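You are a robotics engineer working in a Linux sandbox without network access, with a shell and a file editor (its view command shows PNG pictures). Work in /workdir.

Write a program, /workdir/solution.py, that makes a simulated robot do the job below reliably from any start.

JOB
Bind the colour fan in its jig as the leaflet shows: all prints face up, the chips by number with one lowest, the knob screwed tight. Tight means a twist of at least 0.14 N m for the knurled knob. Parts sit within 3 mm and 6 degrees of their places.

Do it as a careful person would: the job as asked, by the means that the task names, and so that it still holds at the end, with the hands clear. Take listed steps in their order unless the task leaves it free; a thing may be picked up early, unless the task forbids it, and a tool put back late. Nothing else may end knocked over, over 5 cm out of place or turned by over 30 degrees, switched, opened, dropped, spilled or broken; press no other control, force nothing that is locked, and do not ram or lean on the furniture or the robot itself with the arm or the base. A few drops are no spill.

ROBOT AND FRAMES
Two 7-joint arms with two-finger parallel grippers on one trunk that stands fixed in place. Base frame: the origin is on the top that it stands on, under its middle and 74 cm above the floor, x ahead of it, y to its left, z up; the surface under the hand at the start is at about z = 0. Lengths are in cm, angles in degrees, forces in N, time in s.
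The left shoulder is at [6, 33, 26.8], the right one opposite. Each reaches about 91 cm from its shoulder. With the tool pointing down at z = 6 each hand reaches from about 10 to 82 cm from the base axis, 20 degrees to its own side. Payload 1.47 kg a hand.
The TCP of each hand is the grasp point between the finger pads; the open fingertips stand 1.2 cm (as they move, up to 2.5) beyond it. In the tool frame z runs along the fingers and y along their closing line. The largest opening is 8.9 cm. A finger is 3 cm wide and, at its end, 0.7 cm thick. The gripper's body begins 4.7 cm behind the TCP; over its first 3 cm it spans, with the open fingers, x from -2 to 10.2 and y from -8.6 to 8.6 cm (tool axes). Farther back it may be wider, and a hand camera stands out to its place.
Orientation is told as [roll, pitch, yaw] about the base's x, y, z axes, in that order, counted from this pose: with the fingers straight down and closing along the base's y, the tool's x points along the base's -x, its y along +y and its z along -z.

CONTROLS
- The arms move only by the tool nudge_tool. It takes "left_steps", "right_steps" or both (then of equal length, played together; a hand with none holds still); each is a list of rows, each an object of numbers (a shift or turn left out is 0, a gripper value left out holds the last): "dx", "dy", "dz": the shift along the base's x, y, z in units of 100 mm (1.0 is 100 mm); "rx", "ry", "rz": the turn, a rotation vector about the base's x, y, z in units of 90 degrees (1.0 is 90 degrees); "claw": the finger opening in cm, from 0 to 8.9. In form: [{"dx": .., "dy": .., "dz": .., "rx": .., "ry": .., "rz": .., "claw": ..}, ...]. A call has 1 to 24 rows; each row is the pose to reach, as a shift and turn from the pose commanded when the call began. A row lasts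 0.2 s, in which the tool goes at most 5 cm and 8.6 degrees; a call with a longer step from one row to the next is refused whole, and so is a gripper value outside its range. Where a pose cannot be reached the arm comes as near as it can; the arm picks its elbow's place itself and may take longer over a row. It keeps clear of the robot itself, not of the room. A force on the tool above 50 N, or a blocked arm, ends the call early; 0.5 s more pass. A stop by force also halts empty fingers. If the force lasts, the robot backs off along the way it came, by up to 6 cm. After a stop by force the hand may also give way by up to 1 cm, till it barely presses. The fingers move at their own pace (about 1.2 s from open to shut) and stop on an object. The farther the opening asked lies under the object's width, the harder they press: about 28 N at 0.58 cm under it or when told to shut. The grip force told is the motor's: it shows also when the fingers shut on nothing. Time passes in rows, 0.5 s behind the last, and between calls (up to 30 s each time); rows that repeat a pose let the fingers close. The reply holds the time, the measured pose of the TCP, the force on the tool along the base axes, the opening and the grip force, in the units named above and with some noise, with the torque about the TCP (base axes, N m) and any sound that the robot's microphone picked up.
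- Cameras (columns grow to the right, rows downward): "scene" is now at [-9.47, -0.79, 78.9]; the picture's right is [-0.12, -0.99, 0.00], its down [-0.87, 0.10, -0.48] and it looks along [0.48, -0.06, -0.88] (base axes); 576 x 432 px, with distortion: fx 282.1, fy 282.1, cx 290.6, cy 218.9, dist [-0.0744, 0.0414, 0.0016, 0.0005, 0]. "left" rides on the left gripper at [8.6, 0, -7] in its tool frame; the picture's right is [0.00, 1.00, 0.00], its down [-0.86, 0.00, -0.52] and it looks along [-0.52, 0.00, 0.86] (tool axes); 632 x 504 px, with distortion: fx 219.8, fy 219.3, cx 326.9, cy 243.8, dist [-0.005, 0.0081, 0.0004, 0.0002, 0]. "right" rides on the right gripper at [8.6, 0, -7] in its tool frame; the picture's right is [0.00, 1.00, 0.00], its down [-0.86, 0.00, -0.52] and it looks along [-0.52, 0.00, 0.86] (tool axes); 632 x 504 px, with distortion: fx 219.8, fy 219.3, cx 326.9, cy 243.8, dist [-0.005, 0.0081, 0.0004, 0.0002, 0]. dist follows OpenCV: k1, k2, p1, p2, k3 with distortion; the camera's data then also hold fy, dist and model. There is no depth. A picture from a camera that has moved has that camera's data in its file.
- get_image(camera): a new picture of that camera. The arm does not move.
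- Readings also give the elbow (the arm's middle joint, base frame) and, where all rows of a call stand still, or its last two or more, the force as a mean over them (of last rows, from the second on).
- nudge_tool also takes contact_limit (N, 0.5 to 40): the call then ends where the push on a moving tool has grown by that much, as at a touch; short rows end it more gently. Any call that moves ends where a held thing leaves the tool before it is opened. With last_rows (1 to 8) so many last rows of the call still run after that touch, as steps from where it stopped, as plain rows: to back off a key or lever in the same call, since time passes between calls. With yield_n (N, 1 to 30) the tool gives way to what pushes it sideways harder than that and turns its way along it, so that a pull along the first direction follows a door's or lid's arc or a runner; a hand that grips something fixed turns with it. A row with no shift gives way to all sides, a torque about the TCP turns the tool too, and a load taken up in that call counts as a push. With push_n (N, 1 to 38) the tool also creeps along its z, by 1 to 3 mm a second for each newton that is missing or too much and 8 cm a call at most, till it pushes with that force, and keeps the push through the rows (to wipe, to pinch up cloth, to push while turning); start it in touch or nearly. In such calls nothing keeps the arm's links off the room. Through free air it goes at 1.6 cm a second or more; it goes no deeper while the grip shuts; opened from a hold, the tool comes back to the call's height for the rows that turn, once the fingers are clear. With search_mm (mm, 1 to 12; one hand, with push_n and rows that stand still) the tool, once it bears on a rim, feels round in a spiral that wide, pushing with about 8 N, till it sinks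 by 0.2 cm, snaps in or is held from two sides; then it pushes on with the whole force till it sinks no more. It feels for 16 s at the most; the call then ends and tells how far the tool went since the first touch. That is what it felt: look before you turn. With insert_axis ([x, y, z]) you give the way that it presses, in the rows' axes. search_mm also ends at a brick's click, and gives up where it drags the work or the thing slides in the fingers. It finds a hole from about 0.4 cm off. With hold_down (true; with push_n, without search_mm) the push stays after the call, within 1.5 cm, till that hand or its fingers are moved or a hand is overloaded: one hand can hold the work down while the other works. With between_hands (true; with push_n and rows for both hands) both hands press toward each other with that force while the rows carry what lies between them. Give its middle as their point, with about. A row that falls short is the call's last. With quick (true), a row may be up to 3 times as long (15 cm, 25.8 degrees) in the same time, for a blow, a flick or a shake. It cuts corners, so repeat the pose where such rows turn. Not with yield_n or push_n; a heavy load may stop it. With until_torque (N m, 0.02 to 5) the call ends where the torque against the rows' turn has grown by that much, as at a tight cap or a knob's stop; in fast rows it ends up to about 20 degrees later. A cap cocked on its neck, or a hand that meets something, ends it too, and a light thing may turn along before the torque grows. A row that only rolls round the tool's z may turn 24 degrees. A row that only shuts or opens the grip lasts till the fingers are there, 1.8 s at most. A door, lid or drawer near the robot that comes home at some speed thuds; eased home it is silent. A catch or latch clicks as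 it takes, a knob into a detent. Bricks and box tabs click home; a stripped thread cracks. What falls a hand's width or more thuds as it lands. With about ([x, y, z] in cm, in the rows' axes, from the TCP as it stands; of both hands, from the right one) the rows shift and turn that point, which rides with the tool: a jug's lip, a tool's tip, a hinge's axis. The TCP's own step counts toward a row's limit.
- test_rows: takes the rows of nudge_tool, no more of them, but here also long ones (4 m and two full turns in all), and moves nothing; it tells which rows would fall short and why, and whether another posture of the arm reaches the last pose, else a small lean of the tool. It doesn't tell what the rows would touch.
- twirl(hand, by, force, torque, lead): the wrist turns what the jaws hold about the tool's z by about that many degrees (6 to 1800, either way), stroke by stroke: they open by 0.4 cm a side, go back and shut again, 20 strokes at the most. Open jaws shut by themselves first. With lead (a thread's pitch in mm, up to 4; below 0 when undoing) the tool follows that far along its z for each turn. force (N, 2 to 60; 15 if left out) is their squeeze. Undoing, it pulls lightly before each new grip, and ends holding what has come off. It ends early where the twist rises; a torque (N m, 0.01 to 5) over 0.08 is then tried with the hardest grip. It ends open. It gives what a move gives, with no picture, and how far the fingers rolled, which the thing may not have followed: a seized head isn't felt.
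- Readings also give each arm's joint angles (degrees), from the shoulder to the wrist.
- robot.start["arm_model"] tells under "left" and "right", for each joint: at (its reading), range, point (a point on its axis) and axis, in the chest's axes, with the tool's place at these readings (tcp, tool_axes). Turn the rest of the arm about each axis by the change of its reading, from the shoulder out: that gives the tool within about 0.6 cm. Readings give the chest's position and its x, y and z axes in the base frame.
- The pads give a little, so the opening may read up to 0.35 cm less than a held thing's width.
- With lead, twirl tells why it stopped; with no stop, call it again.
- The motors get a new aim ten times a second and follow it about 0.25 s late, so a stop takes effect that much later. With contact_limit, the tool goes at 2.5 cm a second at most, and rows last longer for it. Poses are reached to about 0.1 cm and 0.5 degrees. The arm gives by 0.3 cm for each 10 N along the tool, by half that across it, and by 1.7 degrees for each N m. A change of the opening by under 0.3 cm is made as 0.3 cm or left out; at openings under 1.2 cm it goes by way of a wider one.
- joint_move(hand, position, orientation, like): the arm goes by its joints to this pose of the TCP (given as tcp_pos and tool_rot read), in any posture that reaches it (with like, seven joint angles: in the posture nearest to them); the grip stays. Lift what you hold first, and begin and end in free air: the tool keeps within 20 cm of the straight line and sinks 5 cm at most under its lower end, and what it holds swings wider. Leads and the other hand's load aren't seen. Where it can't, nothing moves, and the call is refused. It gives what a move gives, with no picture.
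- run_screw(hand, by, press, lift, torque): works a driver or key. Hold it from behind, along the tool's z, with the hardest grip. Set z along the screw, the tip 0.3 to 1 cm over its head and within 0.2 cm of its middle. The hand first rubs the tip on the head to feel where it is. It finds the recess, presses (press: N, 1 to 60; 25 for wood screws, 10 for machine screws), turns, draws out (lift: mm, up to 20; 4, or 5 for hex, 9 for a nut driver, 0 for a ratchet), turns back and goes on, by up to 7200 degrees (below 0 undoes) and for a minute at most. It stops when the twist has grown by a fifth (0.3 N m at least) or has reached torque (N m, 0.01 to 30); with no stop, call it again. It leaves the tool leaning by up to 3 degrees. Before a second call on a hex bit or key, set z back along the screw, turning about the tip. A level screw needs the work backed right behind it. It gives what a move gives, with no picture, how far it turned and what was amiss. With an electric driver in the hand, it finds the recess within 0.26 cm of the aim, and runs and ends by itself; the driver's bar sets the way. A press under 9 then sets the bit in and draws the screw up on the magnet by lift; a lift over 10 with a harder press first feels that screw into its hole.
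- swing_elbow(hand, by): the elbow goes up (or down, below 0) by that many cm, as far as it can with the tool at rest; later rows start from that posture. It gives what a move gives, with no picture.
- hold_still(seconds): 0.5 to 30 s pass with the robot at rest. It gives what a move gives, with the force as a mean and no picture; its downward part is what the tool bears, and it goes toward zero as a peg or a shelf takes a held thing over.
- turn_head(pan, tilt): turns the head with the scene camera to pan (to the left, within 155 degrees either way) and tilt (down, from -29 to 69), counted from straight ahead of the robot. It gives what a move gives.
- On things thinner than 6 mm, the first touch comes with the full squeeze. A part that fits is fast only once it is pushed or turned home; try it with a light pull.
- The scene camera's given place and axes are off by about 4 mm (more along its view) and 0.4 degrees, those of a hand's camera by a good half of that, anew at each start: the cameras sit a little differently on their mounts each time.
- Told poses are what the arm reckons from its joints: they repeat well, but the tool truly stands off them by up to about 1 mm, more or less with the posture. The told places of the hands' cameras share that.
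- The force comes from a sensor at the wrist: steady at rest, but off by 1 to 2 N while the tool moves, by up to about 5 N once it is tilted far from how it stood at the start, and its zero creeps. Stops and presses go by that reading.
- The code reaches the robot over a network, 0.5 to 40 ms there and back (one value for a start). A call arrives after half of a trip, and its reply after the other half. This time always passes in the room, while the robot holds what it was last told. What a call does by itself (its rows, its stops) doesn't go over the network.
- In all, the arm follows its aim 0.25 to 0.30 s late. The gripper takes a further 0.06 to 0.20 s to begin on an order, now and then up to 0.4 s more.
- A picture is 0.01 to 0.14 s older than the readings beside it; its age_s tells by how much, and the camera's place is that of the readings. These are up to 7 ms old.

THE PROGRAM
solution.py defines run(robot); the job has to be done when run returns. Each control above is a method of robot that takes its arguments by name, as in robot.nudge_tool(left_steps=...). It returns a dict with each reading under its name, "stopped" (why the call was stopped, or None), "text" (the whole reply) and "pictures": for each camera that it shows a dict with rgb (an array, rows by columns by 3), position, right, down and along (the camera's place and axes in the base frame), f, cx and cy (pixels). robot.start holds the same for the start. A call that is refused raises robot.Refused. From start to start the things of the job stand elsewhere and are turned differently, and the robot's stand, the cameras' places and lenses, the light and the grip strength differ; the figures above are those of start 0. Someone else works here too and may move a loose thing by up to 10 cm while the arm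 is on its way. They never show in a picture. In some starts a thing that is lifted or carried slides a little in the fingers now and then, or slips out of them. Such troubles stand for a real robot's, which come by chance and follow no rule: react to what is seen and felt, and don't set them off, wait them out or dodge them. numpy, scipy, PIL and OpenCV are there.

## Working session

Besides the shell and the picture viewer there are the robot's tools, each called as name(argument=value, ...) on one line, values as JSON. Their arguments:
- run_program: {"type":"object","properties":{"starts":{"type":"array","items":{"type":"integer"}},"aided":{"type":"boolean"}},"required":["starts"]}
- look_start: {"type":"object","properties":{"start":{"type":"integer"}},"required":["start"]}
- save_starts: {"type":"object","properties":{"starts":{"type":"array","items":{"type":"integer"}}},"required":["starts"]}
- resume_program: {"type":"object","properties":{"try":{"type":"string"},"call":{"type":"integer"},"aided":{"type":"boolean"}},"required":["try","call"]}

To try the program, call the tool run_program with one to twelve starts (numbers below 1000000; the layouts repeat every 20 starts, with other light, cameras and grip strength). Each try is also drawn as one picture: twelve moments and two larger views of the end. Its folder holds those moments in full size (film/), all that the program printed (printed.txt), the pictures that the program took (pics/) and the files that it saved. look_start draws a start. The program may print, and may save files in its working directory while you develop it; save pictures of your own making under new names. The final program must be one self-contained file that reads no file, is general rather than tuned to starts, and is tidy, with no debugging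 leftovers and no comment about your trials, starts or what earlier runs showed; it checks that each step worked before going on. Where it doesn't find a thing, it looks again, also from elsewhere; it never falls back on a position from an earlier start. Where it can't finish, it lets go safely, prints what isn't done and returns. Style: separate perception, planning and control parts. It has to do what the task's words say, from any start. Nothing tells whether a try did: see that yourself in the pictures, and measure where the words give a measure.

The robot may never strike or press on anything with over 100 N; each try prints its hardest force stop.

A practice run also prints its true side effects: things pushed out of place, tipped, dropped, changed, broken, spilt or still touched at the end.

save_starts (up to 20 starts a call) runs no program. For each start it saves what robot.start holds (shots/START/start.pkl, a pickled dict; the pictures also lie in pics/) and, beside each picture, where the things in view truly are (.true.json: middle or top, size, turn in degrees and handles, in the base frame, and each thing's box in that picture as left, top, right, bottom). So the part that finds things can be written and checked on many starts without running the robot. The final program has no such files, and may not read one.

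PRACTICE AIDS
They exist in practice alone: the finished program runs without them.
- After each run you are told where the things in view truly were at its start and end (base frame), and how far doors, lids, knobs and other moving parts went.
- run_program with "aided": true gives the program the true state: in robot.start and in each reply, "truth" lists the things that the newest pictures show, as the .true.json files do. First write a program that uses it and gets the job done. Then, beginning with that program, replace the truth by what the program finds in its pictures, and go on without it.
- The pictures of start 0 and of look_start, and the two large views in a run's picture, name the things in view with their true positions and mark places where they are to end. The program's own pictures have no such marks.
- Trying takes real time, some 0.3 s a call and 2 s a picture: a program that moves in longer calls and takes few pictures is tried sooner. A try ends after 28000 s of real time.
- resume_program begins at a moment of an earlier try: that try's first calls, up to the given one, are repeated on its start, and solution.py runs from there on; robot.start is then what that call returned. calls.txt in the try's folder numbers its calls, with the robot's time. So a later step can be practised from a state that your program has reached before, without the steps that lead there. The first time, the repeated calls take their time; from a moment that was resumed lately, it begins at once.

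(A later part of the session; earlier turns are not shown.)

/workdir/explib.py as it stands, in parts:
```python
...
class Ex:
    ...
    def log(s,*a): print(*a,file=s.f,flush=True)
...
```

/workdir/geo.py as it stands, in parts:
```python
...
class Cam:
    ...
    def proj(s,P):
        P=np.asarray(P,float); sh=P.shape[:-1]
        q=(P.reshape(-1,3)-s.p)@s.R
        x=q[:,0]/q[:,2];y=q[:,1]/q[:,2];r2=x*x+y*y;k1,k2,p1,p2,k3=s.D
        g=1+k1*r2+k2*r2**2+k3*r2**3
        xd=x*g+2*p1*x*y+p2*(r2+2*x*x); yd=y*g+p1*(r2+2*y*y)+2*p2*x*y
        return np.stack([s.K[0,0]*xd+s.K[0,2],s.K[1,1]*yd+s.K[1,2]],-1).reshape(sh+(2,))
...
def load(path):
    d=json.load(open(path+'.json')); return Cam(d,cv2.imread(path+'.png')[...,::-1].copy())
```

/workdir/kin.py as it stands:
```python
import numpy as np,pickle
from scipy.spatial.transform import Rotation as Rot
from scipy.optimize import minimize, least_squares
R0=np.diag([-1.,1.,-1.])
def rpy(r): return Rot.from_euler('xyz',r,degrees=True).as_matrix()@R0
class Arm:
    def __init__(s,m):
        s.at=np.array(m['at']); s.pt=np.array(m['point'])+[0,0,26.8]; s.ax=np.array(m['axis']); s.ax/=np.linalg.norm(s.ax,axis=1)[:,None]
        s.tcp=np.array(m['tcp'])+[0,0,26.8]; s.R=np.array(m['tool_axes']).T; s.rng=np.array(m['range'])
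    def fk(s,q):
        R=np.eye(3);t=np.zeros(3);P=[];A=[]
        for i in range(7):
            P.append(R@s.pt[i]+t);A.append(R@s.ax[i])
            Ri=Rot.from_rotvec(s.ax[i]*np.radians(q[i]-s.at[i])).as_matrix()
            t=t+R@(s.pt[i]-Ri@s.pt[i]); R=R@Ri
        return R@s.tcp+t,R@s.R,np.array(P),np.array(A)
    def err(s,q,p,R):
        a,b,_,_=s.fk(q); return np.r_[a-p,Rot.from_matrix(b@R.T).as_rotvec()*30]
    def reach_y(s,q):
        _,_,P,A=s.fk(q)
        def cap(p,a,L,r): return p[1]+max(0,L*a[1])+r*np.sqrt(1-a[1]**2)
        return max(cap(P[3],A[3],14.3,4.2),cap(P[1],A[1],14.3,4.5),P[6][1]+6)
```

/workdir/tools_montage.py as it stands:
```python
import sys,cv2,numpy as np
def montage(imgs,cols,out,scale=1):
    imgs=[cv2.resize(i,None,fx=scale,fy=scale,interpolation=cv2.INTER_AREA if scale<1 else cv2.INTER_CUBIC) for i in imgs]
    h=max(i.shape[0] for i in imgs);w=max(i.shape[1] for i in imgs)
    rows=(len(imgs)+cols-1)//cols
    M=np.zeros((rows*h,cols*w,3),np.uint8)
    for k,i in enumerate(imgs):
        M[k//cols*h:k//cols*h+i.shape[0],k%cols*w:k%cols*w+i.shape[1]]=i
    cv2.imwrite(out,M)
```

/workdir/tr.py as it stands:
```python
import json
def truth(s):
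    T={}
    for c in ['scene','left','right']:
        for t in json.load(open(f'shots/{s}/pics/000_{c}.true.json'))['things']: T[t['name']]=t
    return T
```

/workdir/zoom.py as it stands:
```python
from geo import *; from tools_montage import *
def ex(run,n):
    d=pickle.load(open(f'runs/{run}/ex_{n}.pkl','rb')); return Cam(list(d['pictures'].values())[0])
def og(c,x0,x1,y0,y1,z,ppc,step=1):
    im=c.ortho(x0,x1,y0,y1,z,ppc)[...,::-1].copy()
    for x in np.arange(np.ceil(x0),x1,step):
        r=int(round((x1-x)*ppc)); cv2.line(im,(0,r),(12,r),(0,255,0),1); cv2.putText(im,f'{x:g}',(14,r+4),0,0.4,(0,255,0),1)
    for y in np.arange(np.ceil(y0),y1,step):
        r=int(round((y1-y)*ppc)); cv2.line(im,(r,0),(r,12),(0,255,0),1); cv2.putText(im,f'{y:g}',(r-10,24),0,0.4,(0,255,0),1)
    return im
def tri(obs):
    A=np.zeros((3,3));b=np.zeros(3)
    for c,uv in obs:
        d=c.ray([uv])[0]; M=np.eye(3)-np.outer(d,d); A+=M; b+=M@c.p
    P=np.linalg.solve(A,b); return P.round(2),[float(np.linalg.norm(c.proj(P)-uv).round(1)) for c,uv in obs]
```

```bash
cd /workdir; cat > lg.py <<'E'
import sys,re
from kin import *
d=pickle.load(open('shots/0/start.pkl','rb')); L=Arm(d['arm_model']['left'])
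for l in open(sys.argv[1]):
    if l.startswith('go'):
        q=eval(re.search(r' q (\[.*?\])',l).group(1))
        l=re.sub(r'\s+',' ',l); 
        print(l.split(' err')[0][3:],'err',re.search(r'err (\[.*?\])',l).group(1),np.round(q).astype(int), '%.0f'%L.reach_y(q) if 'left' in l else '')
    elif l.strip(): print(l.strip()[:200])
E
python3 lg.py runs/006_start16/log.txt; python3 lg.py runs/006_start18/log.txt | head -24; python3 lg.py runs/006_start0/log.txt | head -13
```

```text
left [42.98 17.16 24.51] [ 0 0 90] err [0.03 0. 0.01] [ 28 -13  -5 128  -1  65 -66] 49
left [42.98 17.16 24.51] [ 0 0 180] err [ 0.03 -0.03 -0.03] [ 18 -13   4 128   1  65  22] 48
left [32. 26. 18.] [ 0 0 180] err [ 0.01 0.02 -0.02] [ 17 -39  -2 159  -1  60  16] 52
right [ 43.1 -16.82 25. ] [ 0 0 -90] err [-0.03 0. 0.01] [ 66 -17 -39 127 -12  67 -57] 
right [ 43.1 -16.82 25. ] [ 0 0 180] err [-0.01 -0.04 -0.03] [ 53 -15 -27 127  -7  66  30] 
right [ 32. -26. 18.] [ 0 0 180] err [-0.04 -0.08 -0.1 ] [ 43 -43 -26 158 -20  63  32] 
SHORT  [0.0, 0.0001, 1.0]]
hardest press of base, trunk or arm so far: 119 N
stops so far: 1
stopped in row 5 (left hand): the arm was blocked (forearm on something outside); the commanded pose is now the measured one
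left [19. 31. 11.] [ 0. 0. 184.] err [ 1.92 -0.55 1.61] [ 29 -85 -26 182 -26  82  34] 63
SHORT , 0.0003], [0.0002, -0.0003, 1.0]]
hardest press of base, trunk or arm so far: 119 N
stops so far: 2
stopped in row 1 (left hand): the arm was blocked (forearm on something outside); the commanded pose is now the measured one
left [19. 31. 5.2] [ 0. 0. 184.] err [ 1.83 -0.25 7.27] [ 29 -85 -27 182 -26  82  34] 63
SHORT 3], [0.0002, -0.0003, 1.0]]
hardest press of base, trunk or arm so far: 119 N
stops so far: 3
stopped in row 1 (left hand): the arm was blocked (forearm on something outside); the commanded pose is now the measured one
left [19. 31. 11.] [ 0. 0. 184.] err [1.76 0.03 1.4 ] [ 29 -85 -27 182 -27  83  35] 63
SHORT 0, 0.0, 1.0]]
hardest press of base, trunk or arm so far: 119 N
stops so far: 4
stopped in row 3 (left hand): the arm was blocked; the commanded pose is now the measured one
left [33.2 31.9 11. ] [ 0. 0. 184.] err [-10.28 -0.69 1.23] [ 28 -72 -27 179 -27  74  32] 62
SHORT 0, 0.0, 1.0]]
hardest press of base, trunk or arm so far: 119 N
stops so far: 5
stopped in row 3 (left hand): the arm was blocked (forearm on something outside); the commanded pose is now the measured one
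left [20.3 11.2 11. ] [ 0. 0. 184.] err [ 2.33 18.01 1.08] [ 29 -70 -21 180 -21  70  35] 62
SHORT , 0.0001], [0.0001, -0.0001, 1.0]]
hardest press of base, trunk or arm so far: 119 N
stops so far: 6
stopped in row 3 (left hand): the arm was blocked; the commanded pose is now the measured one
left [25.32 -1.05 16. ] [ 0 0 180] err [-2.36 26.51 -3.4 ] [ 37 -62 -16 177 -16  65  42] 63
SHORT [0.0, -0.0001, 1.0]]
hardest press of base, trunk or arm so far: 119 N
stops so far: 7
stopped in row 2 (left hand): the arm was blocked (forearm on something outside); the commanded pose is now the measured one
left [22.32 -1.05 10. ] [ 0 0 180] err [ 0.71 26.24 2.63] [ 37 -62 -15 177 -15  65  42] 63
SHORT  0.0003], [-0.0001, -0.0003, 1.0]]
hardest press of base, trunk or arm so far: 427 N
stops so far: 8
stopped in row 2 (left hand): the arm was blocked (forearm on something outside); the commanded pose is now the measured one
left [24.32 -1.05 11. ] [ 0 0 130] err [-1.22 25.68 1.59] [ 35 -60 -11 177 -11  63  40] 62
SHORT 01], [0.0001, 0.0001, 1.0]]
hardest press of base, trunk or arm so far: 427 N
stops so far: 9
stopped in row 2 (left hand): the arm was blocked (forearm on something outside); the commanded pose is now the measured one
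left [24.32 -1.05 11. ] [ 0 0 230] err [-1.23 25.06 1.61] [ 38 -61 -14 177 -13  63  43] 62
left [32. 26. 18.] [ 0 0 180] err [ 0.01 0.08 -0.03] [ 38 -41 -21 158 -16  62  29] 59
right [ 22.7 -34.3 11. ] [ 0. 0. 187.] err [ 0.01 -0.01 -0.02] [ 20 -75 -34 181 -34  74  13] 
right [ 22.7 -34.3 5.2] [ 0. 0. 187.] err [ 0.04 -0.03 -0.02] [  41 -116  -86  181  -85  116   36] 
right [ 22.7 -34.3 11. ] [ 0. 0. 187.] err [ 0.03 -0.04 -0.05] [  52 -107  -60  176  -61  110   41] 
right [ 34.3 -12.9 11. ] [ 0. 0. 187.] err [-0.05 0.01 -0.06] [119 -68 -76 145 -66  79  78] 
right [ 21.8 -27.8 11. ] [ 0. 0. 187.] err [-0.01 0.08 -0.06] [ 67 -97 -56 177 -56  98  57] 
right [ 32.1 -33.6 11. ] [ 0 0 180] err [ 0.02 -0.05 -0.06] [ 72 -88 -69 160 -69  96  53] 
right [25.32 -1.05 16. ] [ 0 0 180] err [-0. -0.02 -0.01] [142 -55 -72 138 -54  75 101] 
right [22.32 -1.05 10. ] [ 0 0 180] err [-0. -0.08 -0.01] [145 -54 -80 145 -60  66 107] 
right [24.32 -1.05 11. ] [ 0 0 130] err [ 0. -0.05 -0.01] [142 -45 -79 144 -53  61 150] 
right [24.32 -1.05 11. ] [ 0 0 230] err [ 0.05 -0.02 -0.04] [146 -63 -79 142 -64  75  58] 
right [ 32. -26. 18.] [ 0 0 180] err [-0.06 -0.05 -0.03] [ 88 -80 -56 153 -55  95  66] 
left [40.26 49.88 33.25] [ 0 0 -90] err [-0.01 -0.01 -0.04] [-19 -19  -6 119  -2  80  66] 56
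left [40.26 49.88 33.25] [ 0 0 180] err [-0.01 -0.04 0.03] [ -6 -20 -17 119  -6  80 -21] 56
left [32. 26. 18.] [ 0 0 180] err [-0.04 -0.03 -0.02] [  6 -39   9 158   6  61  10] 49
right [46.21 2.16 27.35] [ 0 0 -90] err [0. 0.02 0.05] [ 38  11   3  96  -1  73 -48] 
right [46.21 2.16 27.35] [ 0 0 180] err [ 0.01 0.01 -0.04] [43 11 -2 96  1 73 41] 
right [ 32. -26. 18.] [ 0 0 180] err [-0.01 -0.02 -0.02] [ 31 -40 -16 158 -11  61  24] 
left [21.5 45.9 11. ] [ 0. 0. 169.] err [-0.08 0.03 -0.03] [-22 -55 -24 176 -23  58 -34] 52
left [21.5 45.9 5.2] [ 0. 0. 169.] err [-0.03 -0.03 0.07] [-23 -40 -28 181 -28  39 -33] 52
left [21.5 45.9 11. ] [ 0. 0. 169.] err [-0.06 -0.03 -0.02] [-22 -55 -24 177 -23  58 -34] 52
left [35.5 43.1 11. ] [ 0. 0. 169.] err [-0.01 -0.04 0.01] [ -2 -21 -18 158 -10  42 -23] 49
left [17.6 26.5 11. ] [ 0. 0. 169.] err [ 0. -0.01 0.02] [  76 -115  -53  181  -52  114   66] 65
left [25.02 10.65 16. ] [ 0 0 180] err [-0.04 0. 0.03] [122 -70 -61 152 -55  85  97] 57
left [22.02 10.65 10. ] [ 0 0 180] err [0.01 0.02 0.07] [122 -69 -70 160 -64  77 103] 59
left [24.02 10.65 11. ] [ 0 0 130] err [-0. -0.01 -0.03] [125 -77 -70 156 -67  85  52] 57
left [24.02 10.65 11. ] [ 0 0 230] err [-0.01 -0.05 0.02] [118 -60 -67 158 -58  71 146] 60
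left [32. 26. 18.] [ 0 0 180] err [0.01 0.01 0.06] [ 94 -87 -56 152 -58 102  70] 66
right [ 20.5 -22.8 11. ] [ 0. 0. 175.] err [ 0.01 -0.01 -0.03] [ 37 -64  -3 181  -3  62  42] 
right [ 20.5 -22.8 5.2] [ 0. 0. 175.] err [0. 0.05 0.05] [ 75 -76 -69 181 -69  76  81] 
right [ 20.5 -22.8 11. ] [ 0. 0. 175.] err [-0.03 0.01 0. ] [ 78 -85 -52 177 -52  87  81] 
right [36.5 -4.5 11. ] [ 0. 0. 175.] err [0.05 0.01 0.02] [137 -50 -87 133 -57  66  89] 
right [ 21.2 -16.3 11. ] [ 0. 0. 175.] err [0. 0.01 0. ] [ 99 -68 -57 169 -54  75  94] 
right [ 32.2 -23.9 11. ] [ 0 0 180] err [-0.01 0.01 -0.04] [ 89 -72 -68 158 -63  80  68] 
right [25.02 10.65 16. ] [ 0 0 180] err [-0.04 0.03 0.03] [171 -44 -91 118 -48  69 100] 
right [22.02 10.65 10. ] [ 0 0 180] err [-0.01 0.05 0.07] [176 -49 -96 123 -56  64 109] 
left [38.63 6.71 29.34] [ 0 0 90] err [0.01 0. 0.07] [ 32 -12   7 118   2  73 -52] 48
left [38.63 6.71 29.34] [ 0 0 180] err [ 0.02 -0.01 -0.04] [ 23 -12  14 118   3  73  36] 48
left [32. 26. 18.] [ 0 0 180] err [-0.05 0.01 -0.05] [ 17 -39  -2 159  -1  60  16] 52
right [ 38.17 -26.24 30.68] [ 0 0 -90] err [ 0.01 -0.02 -0.02] [ 50 -34 -29 131 -16  81 -62] 
right [ 38.17 -26.24 30.68] [ 0 0 180] err [ 0.01 0. -0.03] [ 30 -30 -14 131  -7  78  19] 
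right [ 32. -26. 18.] [ 0 0 180] err [-0.05 0.01 0.03] [ 28 -40 -13 158  -9  61  23] 
left [25. 27.7 11. ] [ 0. 0. 183.] err [ 0.06 0.01 -0.02] [ 16 -54   0 178   0  56  19] 54
SHORT , 0.0003], [0.0001, -0.0003, 1.0]]
head pan, tilt: [-6.8, 61.3]
hardest press of base, trunk or arm so far: 134 N
stops so far: 1
stopped in row 2 (left hand): the arm was blocked (forearm on something outside); the commanded pose is now the measured one
left [25. 27.7 5.2] [ 0. 0. 183.] err [-0.32 0.6 1.45] [ 25 -45 -18 181 -18  45  29] 57
```

```bash
cd /workdir
cat >> kin.py <<'E'
    def jac(s,q,w=1.0):
        p,R,P,A=s.fk(q); return np.r_[np.cross(A,p-P).T,A.T*w],p,R
    def follow(s,q,p1,R1,n=20):
        q=np.array(q,float); p0,Ra,_,_=s.fk(q); rv=Rot.from_matrix(R1@Ra.T).as_rotvec(); out=[]
        for k in range(1,n+1):
            p=p0+(p1-p0)*k/n; R=Rot.from_rotvec(rv*k/n).as_matrix()@Ra
            for _ in range(2):
                J,a,b=s.jac(q); e=np.r_[p-a,Rot.from_matrix(R@b.T).as_rotvec()]
                q=q+np.degrees(np.linalg.pinv(J)@e)
            out.append(q)
        return np.array(out)
E
python3 -c "
from kin import *; import re
d=pickle.load(open('shots/0/start.pkl','rb')); A={h:Arm(d['arm_model'][h]) for h in ('left','right')}
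for s in [18,0]:
  last={h:pickle.load(open(f'shots/{s}/start.pkl','rb'))[h+'_joint angles'] for h in A}
  for l in open(f'runs/006_start{s}/log.txt'):
    if l.startswith('go'):
        h=l.split()[1]; q=np.array(eval(re.search(r' q (\[.*?\])',l).group(1)))
        p,R,_,_=A[h].fk(q); pr=A[h].follow(last[h],p,R)[-1]; last[h]=q
        print(h[0],p.round(),q.round().astype(int),(pr-q).round().astype(int))
" | head -42
```

```text
l [40. 50. 33.] [-19 -19  -6 119  -2  80  66] [0 0 0 0 0 0 0]
l [40. 50. 33.] [ -6 -20 -17 119  -6  80 -21] [0 0 0 0 0 0 0]
l [32. 26. 18.] [  6 -39   9 158   6  61  10] [0 0 0 0 0 0 0]
r [46.  2. 27.] [ 38  11   3  96  -1  73 -48] [ 1  0 -1  0  0  0  0]
r [46.  2. 27.] [43 11 -2 96  1 73 41] [ 1  0 -1  0  0  0  0]
r [ 32. -26.  18.] [ 31 -40 -16 158 -11  61  24] [-1  0  1  0  1  0 -1]
l [21. 46. 11.] [-22 -55 -24 176 -23  58 -34] [0 0 0 0 0 0 0]
l [21. 46.  5.] [-23 -40 -28 181 -28  39 -33] [0 0 0 0 0 0 0]
l [21. 46. 11.] [-22 -55 -24 177 -23  58 -34] [0 0 0 0 0 0 0]
l [35. 43. 11.] [ -2 -21 -18 158 -10  42 -23] [0 0 0 0 0 0 0]
l [18. 26. 11.] [  76 -115  -53  181  -52  114   66] [-52  25  61   5  61 -31 -54]
l [25. 11. 16.] [122 -70 -61 152 -55  85  97] [ 3 -4 -1  0 -2  4  2]
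l [22. 11. 10.] [122 -69 -70 160 -64  77 103] [0 0 0 0 0 0 0]
l [24. 11. 11.] [125 -77 -70 156 -67  85  52] [0 0 0 0 0 0 0]
l [24. 11. 11.] [118 -60 -67 158 -58  71 146] [0 0 0 0 0 0 0]
l [32. 26. 18.] [ 94 -87 -56 152 -58 102  70] [0 0 0 0 0 0 0]
r [ 21. -23.  11.] [ 37 -64  -3 181  -3  62  42] [0 0 0 0 0 0 0]
r [ 20. -23.   5.] [ 75 -76 -69 181 -69  76  81] [-38  27  65   6  65 -33 -39]
r [ 21. -23.  11.] [ 78 -85 -52 177 -52  87  81] [0 0 0 0 0 0 0]
r [37. -5. 11.] [137 -50 -87 133 -57  66  89] [0 0 0 0 0 0 0]
r [ 21. -16.  11.] [ 99 -68 -57 169 -54  75  94] [0 0 0 0 0 0 0]
r [ 32. -24.  11.] [ 89 -72 -68 158 -63  80  68] [0 0 0 0 0 0 0]
r [25. 11. 16.] [171 -44 -91 118 -48  69 100] [0 0 0 0 0 0 0]
r [22. 11. 10.] [176 -49 -96 123 -56  64 109] [ 1  4 -2  0  3 -3 -2]
r [24. 11. 11.] [ 175  -40 -101  123  -47   59  150] [0 0 0 0 0 0 0]
r [24. 11. 11.] [173 -57 -92 121 -62  72  59] [0 0 0 0 0 0 0]
r [ 32. -26.  18.] [ 87 -78 -55 153 -54  94  65] [0 0 0 0 0 0 0]
l [39.  7. 29.] [ 32 -12   7 118   2  73 -52] [ 1  0 -1  0  0  0  0]
l [39.  7. 29.] [ 23 -12  14 118   3  73  36] [1 0 0 0 0 0 0]
l [32. 26. 18.] [ 17 -39  -2 159  -1  60  16] [-1  0  1  0  1  0  0]
r [ 38. -26.  31.] [ 50 -34 -29 131 -16  81 -62] [ 1  0 -1  0  0  0  0]
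r [ 38. -26.  31.] [ 30 -30 -14 131  -7  78  19] [0 0 0 0 0 0 0]
r [ 32. -26.  18.] [ 28 -40 -13 158  -9  61  23] [0 0 0 0 0 0 0]
l [25. 28. 11.] [ 16 -54   0 178   0  56  19] [0 0 0 0 0 0 0]
l [25. 28.  7.] [ 25 -45 -18 181 -18  45  29] [-10   1  17   0  17  -1 -11]
l [25. 28.  7.] [ 25 -46 -17 181 -18  46  30] [0 0 0 0 0 0 0]
l [25. 28.  7.] [ 25 -46 -17 181 -18  46  30] [0 0 0 0 0 0 0]
l [25. 28.  7.] [ 25 -46 -17 181 -18  46  30] [0 0 0 0 0 0 0]
l [25. 28.  7.] [ 25 -46 -17 181 -18  46  30] [0 0 0 0 0 0 0]
l [25. 28.  7.] [ 25 -46 -17 181 -17  46  31] [0 0 0 0 0 0 0]
l [25. 28.  7.] [ 25 -46 -17 181 -17  46  31] [0 0 0 0 0 0 0]
l [25. 28.  7.] [ 25 -46 -16 181 -16  45  32] [0 0 0 0 0 0 0]
```

```bash
cd /workdir
python3 -c "
from zoom import *
from kin import rpy
ims=[]
for run,n in [('004_start0','p1'),('006_start18','right_binding'),('006_start16','right_grey')]:
    d=pickle.load(open(f'runs/{run}/ex_{n}.pkl','rb')); c=Cam(d['pictures']['right'])
    if 'last' in d:
        R=rpy(d['last']['right_tool_rot']); p=np.array(d['last']['right_tcp_pos']); g=d['last']['right_finger_gap']
        print(((c.p-p)@R).round(3),(R.T@c.R).round(4).T,g)
    else: g=8.89
    a=np.radians(31.1); c.p=np.array([8.6,0,-7.]); c.R=np.array([[0,1,0],[-np.cos(a),0,-np.sin(a)],[-np.sin(a),0,np.cos(a)]]).T
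    for sg in (1,-1):
        xs=np.arange(-4,4,1/40);zs=np.arange(-5,4,1/40); Z,X=np.meshgrid(zs,xs,indexing='ij')
        uv=c.proj(np.stack([X,np.full_like(X,sg*g/2),Z],-1)).astype(np.float32)
        im=cv2.remap(c.rgb,uv[...,0],uv[...,1],cv2.INTER_CUBIC)[...,::-1]; im=(255*(im/255)**0.5).astype(np.uint8).copy()
        for k in range(9): cv2.line(im,(k*40,0),(k*40,360),(0,255,0) if k==4 else (0,130,0),1); cv2.line(im,(0,k*40),(320,k*40),(0,255,0) if k==5 else (0,130,0),1)
        ims.append(im)
montage(ims,6,'v/a.png')
montage([ex(r,n).rgb[...,::-1] for r,n in [('006_start18','left_park'),('006_start18','left_teal'),('006_start18','left_jig1'),('006_start16','right_jig0'),('006_start16','right_binding'),('006_start0','right_jig1')]],3,'v/b.png')
"
```

```text
[ 8.55 -0.03 -7.07] [[ 1.000e-04  1.000e+00 -1.700e-03]
 [-8.549e-01 -8.000e-04 -5.189e-01]
 [-5.189e-01  1.500e-03  8.549e-01]] 5.47
[ 8.581  0.03  -7.09 ] [[-4.000e-04  1.000e+00 -1.700e-03]
 [-8.558e-01 -1.200e-03 -5.174e-01]
 [-5.174e-01  1.200e-03  8.558e-01]] 5.47
```

View /workdir/v/a.png

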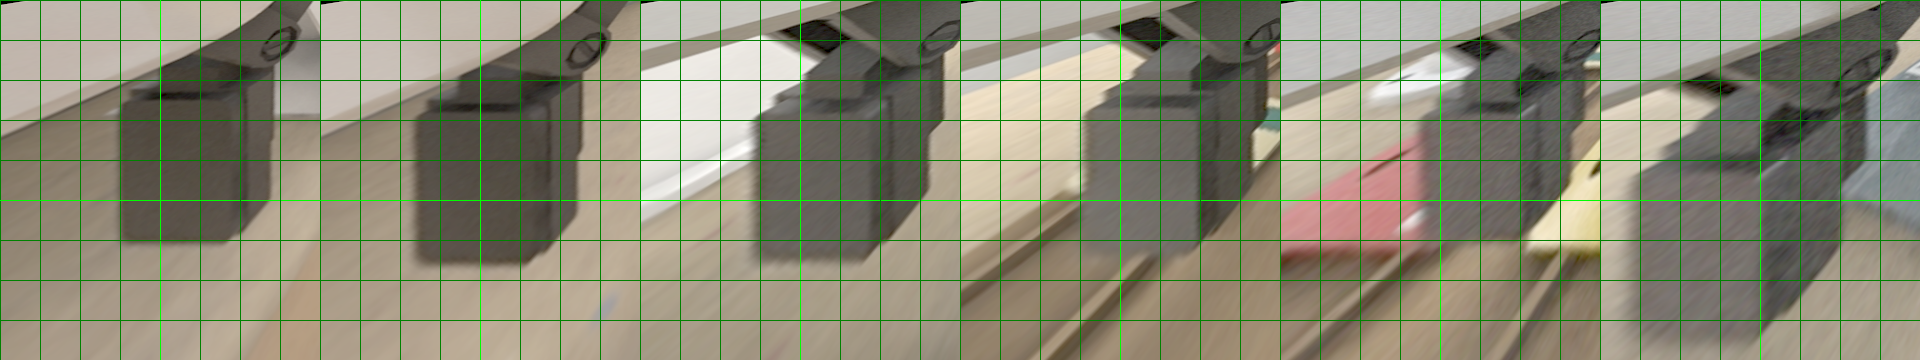

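View /workdir/v/b.png

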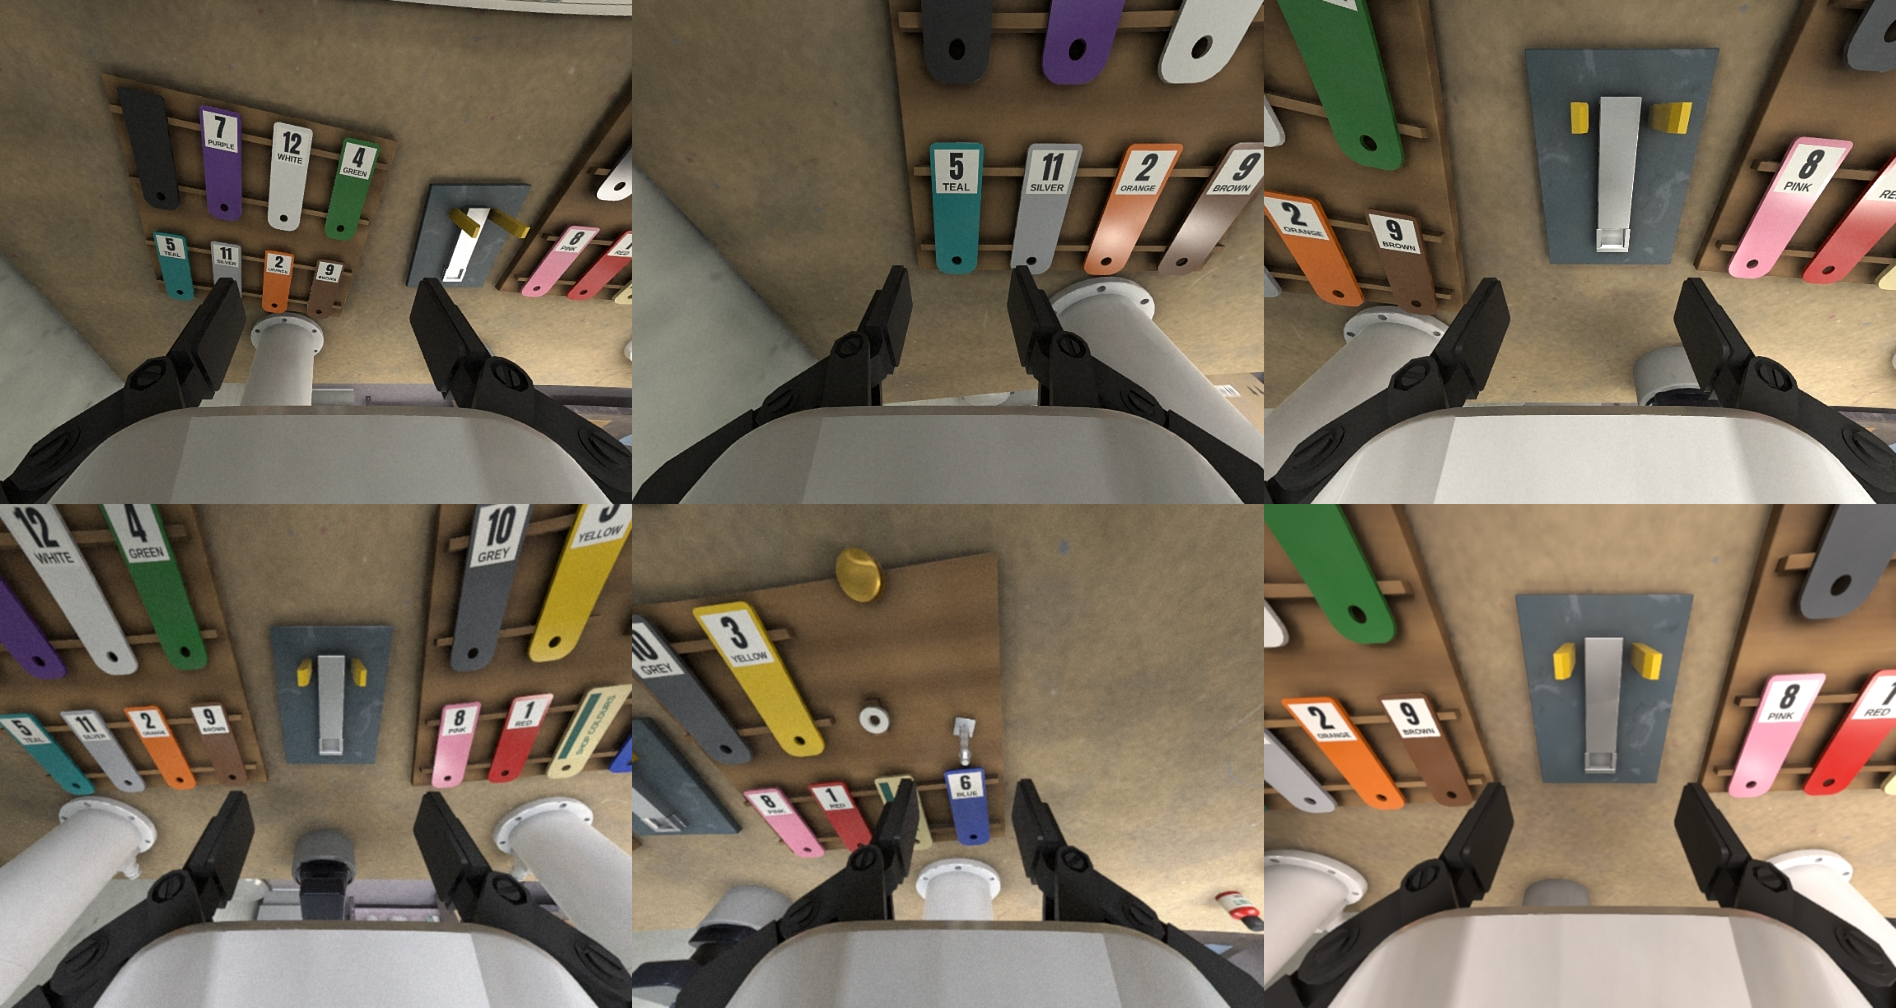

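```bash
cd /workdir; mkdir -p src; cat > src/10_geometry.py <<'E'
# =============================================================================
# Geometry
# =============================================================================

UP = np.array([0.0, 0.0, 1.0])
TOOL_DOWN = np.diag([-1.0, 1.0, -1.0])


def unit(v):
    v = np.asarray(v, float)
    return v / np.maximum(np.linalg.norm(v, axis=-1, keepdims=True), 1e-9)


def frame(position=(0, 0, 0), axes=None):
    """A 4 x 4 pose."""
    pose = np.eye(4)
    pose[:3, 3] = position
    if axes is not None:
        pose[:3, :3] = axes
    return pose


def spin(x=0.0, y=0.0, z=0.0):
    """The rotation matrix of a rotation vector in degrees."""
    return cv2.Rodrigues(np.radians([float(x), float(y), float(z)]))[0]


def level(x, y, z, heading=0.0):
    return frame((x, y, z), spin(z=heading))


def offset(values):
    """The pose of a shift (three values) and a rotation vector (three values)."""
    return frame(values[:3], spin(*values[3:6]))


def shifted(pose, by):
    return frame(pose[:3, 3] + by, pose[:3, :3])


def raised(pose, height):
    return frame((pose[0, 3], pose[1, 3], height), pose[:3, :3])


def apply(pose, points):
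    return np.asarray(points, float) @ pose[:3, :3].T + pose[:3, 3]


def inverse(pose):
    return frame(-pose[:3, 3] @ pose[:3, :3], pose[:3, :3].T)


def turn_between(a, b):
    """The rotation vector (degrees, base axes) that turns pose a into pose b."""
    return Rotation.from_matrix(b[:3, :3] @ a[:3, :3].T).as_rotvec(degrees=True)


def distance(a, b):
    return float(np.linalg.norm(a[:3, 3] - b[:3, 3]))


def between(a, b, share):
    return frame(a[:3, 3] + share * (b[:3, 3] - a[:3, 3]),
                 spin(*(share * turn_between(a, b))) @ a[:3, :3])


def heading(pose):
    return float(np.degrees(np.arctan2(pose[1, 0], pose[0, 0])))


def tilt(pose):
    return float(np.degrees(np.arccos(np.clip(pose[2, 2], -1, 1))))


def wrapped(angle, period=360.0):
    return (angle + period / 2) % period - period / 2


def tool_axes(yaw, lean=0.0):
    """Fingers down. The camera stands toward `yaw`; with `lean` the wrist leans toward it."""
    return spin(z=yaw + 180) @ spin(y=-lean) @ TOOL_DOWN


def box(xs, ys, zs):
    return np.array([(x, y, z) for x in xs for y in ys for z in zs], float)


def fingertip_depth(opening):
    """How far the fingertips stand beyond the TCP; they move on arcs."""
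    return float(np.interp(opening, *FINGER_ARC))


E
cat > src/20_view.py <<'E'
# =============================================================================
# Perception: pictures, and fitting of known outlines to them
# =============================================================================

class View:
    """One picture with its camera. `mount` corrects the told pose of the camera."""

    def __init__(self, picture, mount=None, opening=None):
        self.rgb = np.ascontiguousarray(picture["rgb"])
        self.pixels = self.rgb.astype(np.float32)
        u, _, vt = np.linalg.svd(np.array([picture[k] for k in ("right", "down", "along")]).T)
        self.told = frame(picture["position"], u @ vt)
        self.pose = self.told if mount is None else self.told @ mount
        self.focal = np.array([picture["f"], picture.get("fy", picture["f"])])
        self.centre = np.array([picture["cx"], picture["cy"]])
        self.lens = np.array(picture.get("dist", np.zeros(5)), float)
        self.free = np.ones(self.rgb.shape[:2], np.uint8)
        if opening is not None:
            self.tool = self.told @ inverse(CAMERA_ON_TOOL)
            for corners in gripper_hulls(opening):
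                self.cover(apply(self.tool, corners), 5 if mount is not None else 9)

    @property
    def eye(self):
        return self.pose[:3, 3]

    def project(self, points, pose=None):
        pose = self.pose if pose is None else pose
        local = (np.asarray(points, float) - pose[:3, 3]) @ pose[:3, :3]
        depth = np.maximum(local[..., 2], 0.2)
        x, y = np.clip(local[..., 0] / depth, -3, 3), np.clip(local[..., 1] / depth, -3, 3)
        k1, k2, p1, p2, k3 = self.lens
        r2 = np.minimum(x * x + y * y, 4.0)
        gain = 1 + r2 * (k1 + r2 * (k2 + r2 * k3))
        bent = np.stack([x * gain + 2 * p1 * x * y + p2 * (r2 + 2 * x * x),
                         y * gain + 2 * p2 * x * y + p1 * (r2 + 2 * y * y)], -1)
        return bent * self.focal + self.centre

    def ray(self, pixel):
        matrix = np.array([[self.focal[0], 0, self.centre[0]], [0, self.focal[1], self.centre[1]], [0, 0, 1]])
        x, y = cv2.undistortPoints(np.array(pixel, float).reshape(1, 1, 2), matrix, self.lens).ravel()
        return unit(self.pose[:3, :3] @ [x, y, 1.0])

    def on_plane(self, pixel, height):
        ray = self.ray(pixel)
        return self.eye + ray * (height - self.eye[2]) / min(ray[2], -0.05)

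    def cover(self, corners, margin=2):
        """Marks what the convex body with these corners hides."""
        hull = cv2.convexHull(self.project(corners).round().astype(np.int32))
        cv2.fillConvexPoly(self.free, hull, 0)
        cv2.polylines(self.free, [hull], True, 0, 2 * margin)

    def shows(self, pixels, border=3):
        rows, cols = self.free.shape
        u, v = np.moveaxis(np.round(pixels).astype(int), -1, 0)
        inside = (u >= border) & (u < cols - border) & (v >= border) & (v < rows - border)
        return inside & (self.free[np.clip(v, 0, rows - 1), np.clip(u, 0, cols - 1)] > 0)

    def sample(self, pixels, image=None):
        image = self.pixels if image is None else image
        grid = np.asarray(pixels, np.float32)
        flat = grid.reshape(-1, grid.shape[-2], 2) if grid.ndim > 2 else grid[None]
        values = cv2.remap(image, flat, None, cv2.INTER_LINEAR, borderMode=cv2.BORDER_REPLICATE)
        return values.reshape(grid.shape[:-1] + image.shape[2:])

    def colours(self, points):
        """The colours at those of the points that the picture shows."""
        pixels = self.project(points).reshape(-1, 2)
        return self.sample(pixels)[self.shows(pixels)]

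    def flatten(self, pose, xs, ys):
        """The plane z = 0 of a pose as a picture (rows along x), and where it is seen."""
        x, y = np.meshgrid(xs, ys, indexing="ij")
        pixels = self.project(apply(pose, np.stack([x, y, 0 * x], -1)))
        return self.sample(pixels), self.shows(pixels)


def gripper_hulls(opening):
    """Convex bodies (tool frame) that cover the gripper in its own camera."""
    half, tip = opening / 2, fingertip_depth(opening)
    hulls = [box((-4, 3.75), (-4.6, 4.6), (-6.4, -5.0))]
    for side in (-1, 1):
        knuckle = box((-1.5, 1.5), (side * (half + 0.2), side * (half + 2.6)), (tip - 5.4, tip - 3.3))
        pad = box((-1.5, 1.5), (side * half, side * (half + 0.7)), (tip - 3.7, tip))
        root = box((-1.5, 2.0), (side * 1.5, side * 7.5), (-7.5, -6.0))
        hulls += [pad, np.vstack([box((-1.5, 1.5), (side * (half + 0.7),), (tip,)), knuckle]),
                  np.vstack([knuckle, root])]
    return hulls


class Outline:
    """Edge points of a part's top faces, with their tangents and the walls beneath them."""

    def __init__(self, points, tangents, walls):
        self.points, self.tangents, self.walls = points, tangents, walls

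    def __add__(self, other):
        return Outline(*(np.concatenate([getattr(self, k), getattr(other, k)])
                         for k in ("points", "tangents", "walls")))

    def where(self, keep):
        return Outline(self.points[keep], self.tangents[keep], self.walls[keep])

    @staticmethod
    def line(a, b, z, wall, count):
        a, b = np.array([*a, z], float), np.array([*b, z], float)
        share = (np.arange(count)[:, None] + 1.0) / (count + 1.0)
        return Outline(a + share * (b - a), np.tile(unit(b - a), (count, 1)), np.full(count, float(wall)))

    @staticmethod
    def rectangle(x0, x1, y0, y1, z, wall, counts):
        corners = [(x0, y0), (x1, y0), (x1, y1), (x0, y1), (x0, y0)]
        sides = [Outline.line(corners[k], corners[k + 1], z, wall, counts[k % 2]) for k in range(4)]
        return sum(sides[1:], sides[0])

    @staticmethod
    def arc(x, y, z, radius, wall, count, start=0.0, end=360.0):
        """Counterclockwise for a rim, clockwise for a hole."""
        angles = np.radians(start + (end - start) * (np.arange(count) + 0.5) / count)
        cos, sin = np.cos(angles), np.sin(angles)
        return Outline(np.stack([x + radius * cos, y + radius * sin, z + 0 * cos], -1),
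                       np.sign(end - start) * np.stack([-sin, cos, 0 * cos], -1), np.full(count, float(wall)))

    def seen(self, view, pose, camera=None):
        """Pixels, normals and uncertainty. An edge whose wall shows is a double, so a poor, edge."""
        points, tangents = apply(pose, self.points), self.tangents @ pose[:3, :3].T
        pixels, ahead, foot = view.project(
            [points, points + 0.02 * tangents, points - self.walls[:, None] * pose[:3, 2]], camera)
        normals = unit(ahead - pixels)[:, ::-1] * (-1, 1)
        wall = np.maximum(np.sum((foot - pixels) * normals, -1), 0)
        return pixels, normals, np.hypot(0.4, 0.5 * np.minimum(wall, 3.0))


def nearest_edges(view, pixels, normals, reach, image=None):
    """For each pixel the way along its normal to the clearest edge close by, and its strength."""
    steps = np.arange(-reach - 1.5, reach + 1.6, 0.5)
    across = normals[:, ::-1] * (-1, 1)
    grid = pixels[:, None] + steps[:, None] * normals[:, None]
    profile = sum(view.sample(grid + k * across[:, None], image) for k in (-1.2, 0, 1.2)) / 3
    profile = profile.reshape(len(pixels), len(steps), -1)
    slope = np.linalg.norm(profile[:, 4:] + profile[:, 3:-1] - profile[:, 1:-3] - profile[:, :-4], axis=-1) / 3
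    left, middle, right, ways = slope[:, :-2], slope[:, 1:-1], slope[:, 2:], steps[3:-3]
    merit = np.where((middle >= left) & (middle >= right), middle, 0) * np.exp(-0.5 * (ways / (0.7 * reach)) ** 2)
    pick = np.arange(len(pixels)), merit.argmax(1)
    bend = np.maximum(2 * middle[pick] - left[pick] - right[pick], 1e-6)
    way = ways[pick[1]] + np.clip(0.25 * (right[pick] - left[pick]) / bend, -0.25, 0.25)
    return way, np.where(merit[pick] > 0, middle[pick], 0)


def fit_edges(views, predict, spread, reaches=(6, 4, 2.5, 2), start=None):
    """Finds the values (near zero, by `spread`) at which predict(values, view) lies on edges.

    Returns them with the share of the visible outline that lies on an edge.
    """
    spread = np.asarray(spread, float)
    values = np.zeros(len(spread)) if start is None else np.array(start, float)
    free = np.flatnonzero(spread > 0)
    for reach in reaches:
        misses, strengths, sigmas, slopes = [], [], [], []
        for view in views:
            pixels, normals, sigma = predict(values, view)
            keep = view.shows(pixels)
            if not keep.any():
                continue
            miss, strength = nearest_edges(view, pixels[keep], normals[keep], reach)
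            moved = [predict(values + 1e-3 * np.eye(len(values))[k], view)[0] for k in free]
            slopes.append(np.sum((np.array(moved) - pixels) * normals, -1).T[keep] / 1e-3)
            misses.append(miss)
            strengths.append(strength)
            sigmas.append(sigma[keep])
        if sum(map(len, misses)) < 8:
            return values, 0.0
        miss, strength, sigma, slope = map(np.concatenate, (misses, strengths, sigmas, slopes))
        clear = strength ** 2 / (strength ** 2 + EDGE_STRENGTH ** 2)
        step = np.zeros(len(free))
        for tolerance in np.geomspace(reach, max(0.2 * reach, 0.5), 6):
            weight = clear / sigma ** 2 / (1 + ((miss - slope @ step) / tolerance) ** 2) ** 2
            step = np.linalg.solve((slope.T * weight) @ slope + np.diag(spread[free] ** -2.0),
                                   (slope.T * weight) @ miss - values[free] / spread[free] ** 2)
        values[free] += step
    on_edge = (np.abs(miss - slope @ step) < 0.6 + sigma) & (strength > 0.6 * EDGE_STRENGTH)
    return values, float(on_edge.mean())


def fit_pose(views, outline, pose, spread, reaches=(6, 4, 2.5, 2)):
    """Refines a pose; `spread` tells how far it may shift and turn along its own axes."""
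    values, quality = fit_edges(views, lambda v, view: outline.seen(view, pose @ offset(v)), spread, reaches)
    return pose @ offset(values), quality


def search_outline(view, outline, height, headings, count, around=None, radius=40.0, scale=5.0):
    """Level poses at which the outline agrees best with the directions of the picture's edges."""
    centre = view.on_plane(view.centre - (0, 30), height)[:2] if around is None else np.asarray(around)[:2]
    extent = np.abs(outline.points[:, :2]).max() * 1.3 + 1
    span = np.arange(-radius - extent, radius + extent, 1 / scale)
    flat, seen = view.flatten(level(*centre, height), span, span)
    flat = cv2.GaussianBlur(flat, (0, 0), 0.7)
    gx, gy = (cv2.Sobel(flat, cv2.CV_32F, *order) / 8 for order in ((0, 1), (1, 0)))
    cos, sin = (gx * gx - gy * gy).sum(-1), 2 * (gx * gy).sum(-1)
    gain = cv2.erode(seen.astype(np.uint8), None) / (np.hypot(cos, sin) + (1.5 * EDGE_STRENGTH) ** 2)
    size = (cv2.getOptimalDFTSize(len(span)),) * 2
    spectra = [fft.rfft2(cv2.GaussianBlur(part * gain, (0, 0), 0.7).astype(np.float32), size) for part in (cos, sin)]
    best, best_heading = np.full(seen.shape, -1.0), np.zeros(seen.shape)
    for angle in headings:
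        cells = tuple(np.round(-outline.points @ spin(z=angle)[:2].T * scale).astype(int).T)
        tangents = outline.tangents @ spin(z=angle)[:2].T
        doubled = 2 * np.arctan2(-tangents[:, 0], tangents[:, 1])
        total = 0
        for spectrum, weights in zip(spectra, (np.cos(doubled), np.sin(doubled))):
            kernel = np.zeros(size, np.float32)
            np.add.at(kernel, cells, weights / len(weights))
            total = total + spectrum * fft.rfft2(kernel)
        score = fft.irfft2(total, size)[:len(span), :len(span)]
        best_heading[score > best] = angle
        best = np.maximum(best, score)
    best[np.hypot(span[:, None], span) > radius] = -1
    peaks = np.argwhere((best == cv2.dilate(best, np.ones((7, 7)))) & (best > 0.1))
    peaks = sorted(map(tuple, peaks), key=lambda p: -best[p])[:count]
    return [(level(centre[0] + span[i], centre[1] + span[j], height, best_heading[i, j]), best[i, j])
            for i, j in peaks]


E
cat > src/00_head.py <<'E'
"""Binds the colour fan: post, back cover, chips 1 to 12, title cover, washer, knob."""

import cv2
import numpy as np
from scipy import fft
from scipy.spatial.transform import Rotation

FINGER_ARC = ((0.0, 2.0, 3.6, 5.5, 7.0, 8.9), (2.5, 2.45, 2.3, 2.05, 1.75, 1.2))
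EDGE_STRENGTH = 4.0
_c, _s = np.cos(np.radians(31.13)), np.sin(np.radians(31.13))
CAMERA_ON_TOOL = np.array([[0, -_c, -_s, 8.57], [1, 0, 0, 0], [0, -_s, _c, -7.06], [0, 0, 0, 1]])


E
cat > dev.py <<'E'
import glob,pickle,json,sys,time
exec(''.join(open(f).read() for f in sorted(glob.glob('/workdir/src/*.py'))))
from tools_montage import montage
from tr import truth
def exv(run,n,mount=None,gap=8.89):
    d=pickle.load(open(f'runs/{run}/ex_{n}.pkl','rb')); h,p=list(d['pictures'].items())[0]
    if 'last' in d: gap=d['last'][h+'_finger_gap']
    return View(p,mount,gap)
def stv(s,h):
    d=pickle.load(open(f'shots/{s}/start.pkl','rb')); return View(d['pictures'][h],None,None if h=='scene' else 8.89)
def draw(view,pix,sc=1,crop=None,mask=False):
    im=view.rgb[...,::-1].copy()
    if mask: im[view.free==0,2]=200
    o=np.zeros(2)
    if crop is not None:
        c=np.vstack(pix).mean(0).round().astype(int); o=np.maximum(c-crop,0); im=im[o[1]:o[1]+2*crop[1],o[0]:o[0]+2*crop[0]]
    im=cv2.resize(im,None,fx=sc,fy=sc,interpolation=cv2.INTER_CUBIC)
    for k,P in enumerate(pix):
        for p in P:
            q=((p-o+0.5)*sc-0.5).round().astype(int)
            if 0<=q[0]<im.shape[1] and 0<=q[1]<im.shape[0]: cv2.circle(im,tuple(map(int,q)),1 if sc>1.5 else 0,[(0,255,0),(255,0,255),(0,255,255),(255,255,0)][k%4],-1)
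    return im
E
cat > t1.py <<'E'
from dev import *
# mount from start readings
for s in (0,5,11):
    d=pickle.load(open(f'shots/{s}/start.pkl','rb'))
    for h in ('left','right'):
        T=frame(d[h+'_tcp_pos'],Rotation.from_euler('xyz',d[h+'_tool_rot'],degrees=True).as_matrix()@TOOL_DOWN)
        M=inverse(T)@stv(s,h).told; print(M[:3,3].round(3),turn_between(CAMERA_ON_TOOL,M).round(2))
V=[exv('004_start0',f'j{i}') for i in range(6)]+[exv('003_start0',f'jig{i}') for i in range(4)]+[exv('006_start0',f'right_jig{i}') for i in range(4)]
J=level(30.9,-5.95,0,0)
def model(v):
    a=v[9:]
    return (Outline.rectangle(-7.5-a[0],7.5+a[0],-5.5-a[1],5.5+a[1],0.6+a[2],0.6,(30,22))
      +Outline.line((-3+0,-1.1-a[3]),(5.2,-1.1-a[3]),1.7+a[4],1.1,16)+Outline.line((5.2,1.1+a[3]),(-3,1.1+a[3]),1.7+a[4],1.1,16)
      +Outline.line((5.2+a[5],-1.1),(5.2+a[5],1.1),1.7+a[4],1.1,6))
pred=lambda v,view: model(v).seen(view,J@level(v[6],v[7],0,v[8]),view.told@offset(v[:6]))
v,q=fit_edges(V,pred,[.3]*3+[.4]*3+[1,1,5]+[.5]*6,(8,6,4,3,2,2,2))
print(v.round(3),q)
pickle.dump((offset(v[:6]),J@level(v[6],v[7],0,v[8])),open('m0.pkl','wb'))
montage([draw(V[i],[pred(v,V[i])[0]],1,mask=True) for i in (0,4,11)]+[draw(exv('006_start18','left_teal'),[],mask=True)],2,'v/a.png')
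E
python3 t1.py
```

```text
[ 8.43  -0.042 -7.05 ] [0.11 0.05 0.01]
[ 8.568 -0.01  -7.055] [0.13 0.04 0.04]
[ 8.42  0.06 -7.05] [ 0.08 -0.03 -0.03]
[ 8.53  -0.027 -7.07 ] [0.04 0.05 0.06]
[ 8.668  0.092 -7.045] [-0.03  0.09  0.  ]
[ 8.56e+00 -5.00e-03 -7.09e+00] [-0.05  0.07  0.06]
[-0.156  0.119 -0.297 -0.187  0.006  0.099  0.036 -0.092 -0.248  0.038
  0.05   0.367  0.106  0.312  0.016] 0.9382591093117408
```

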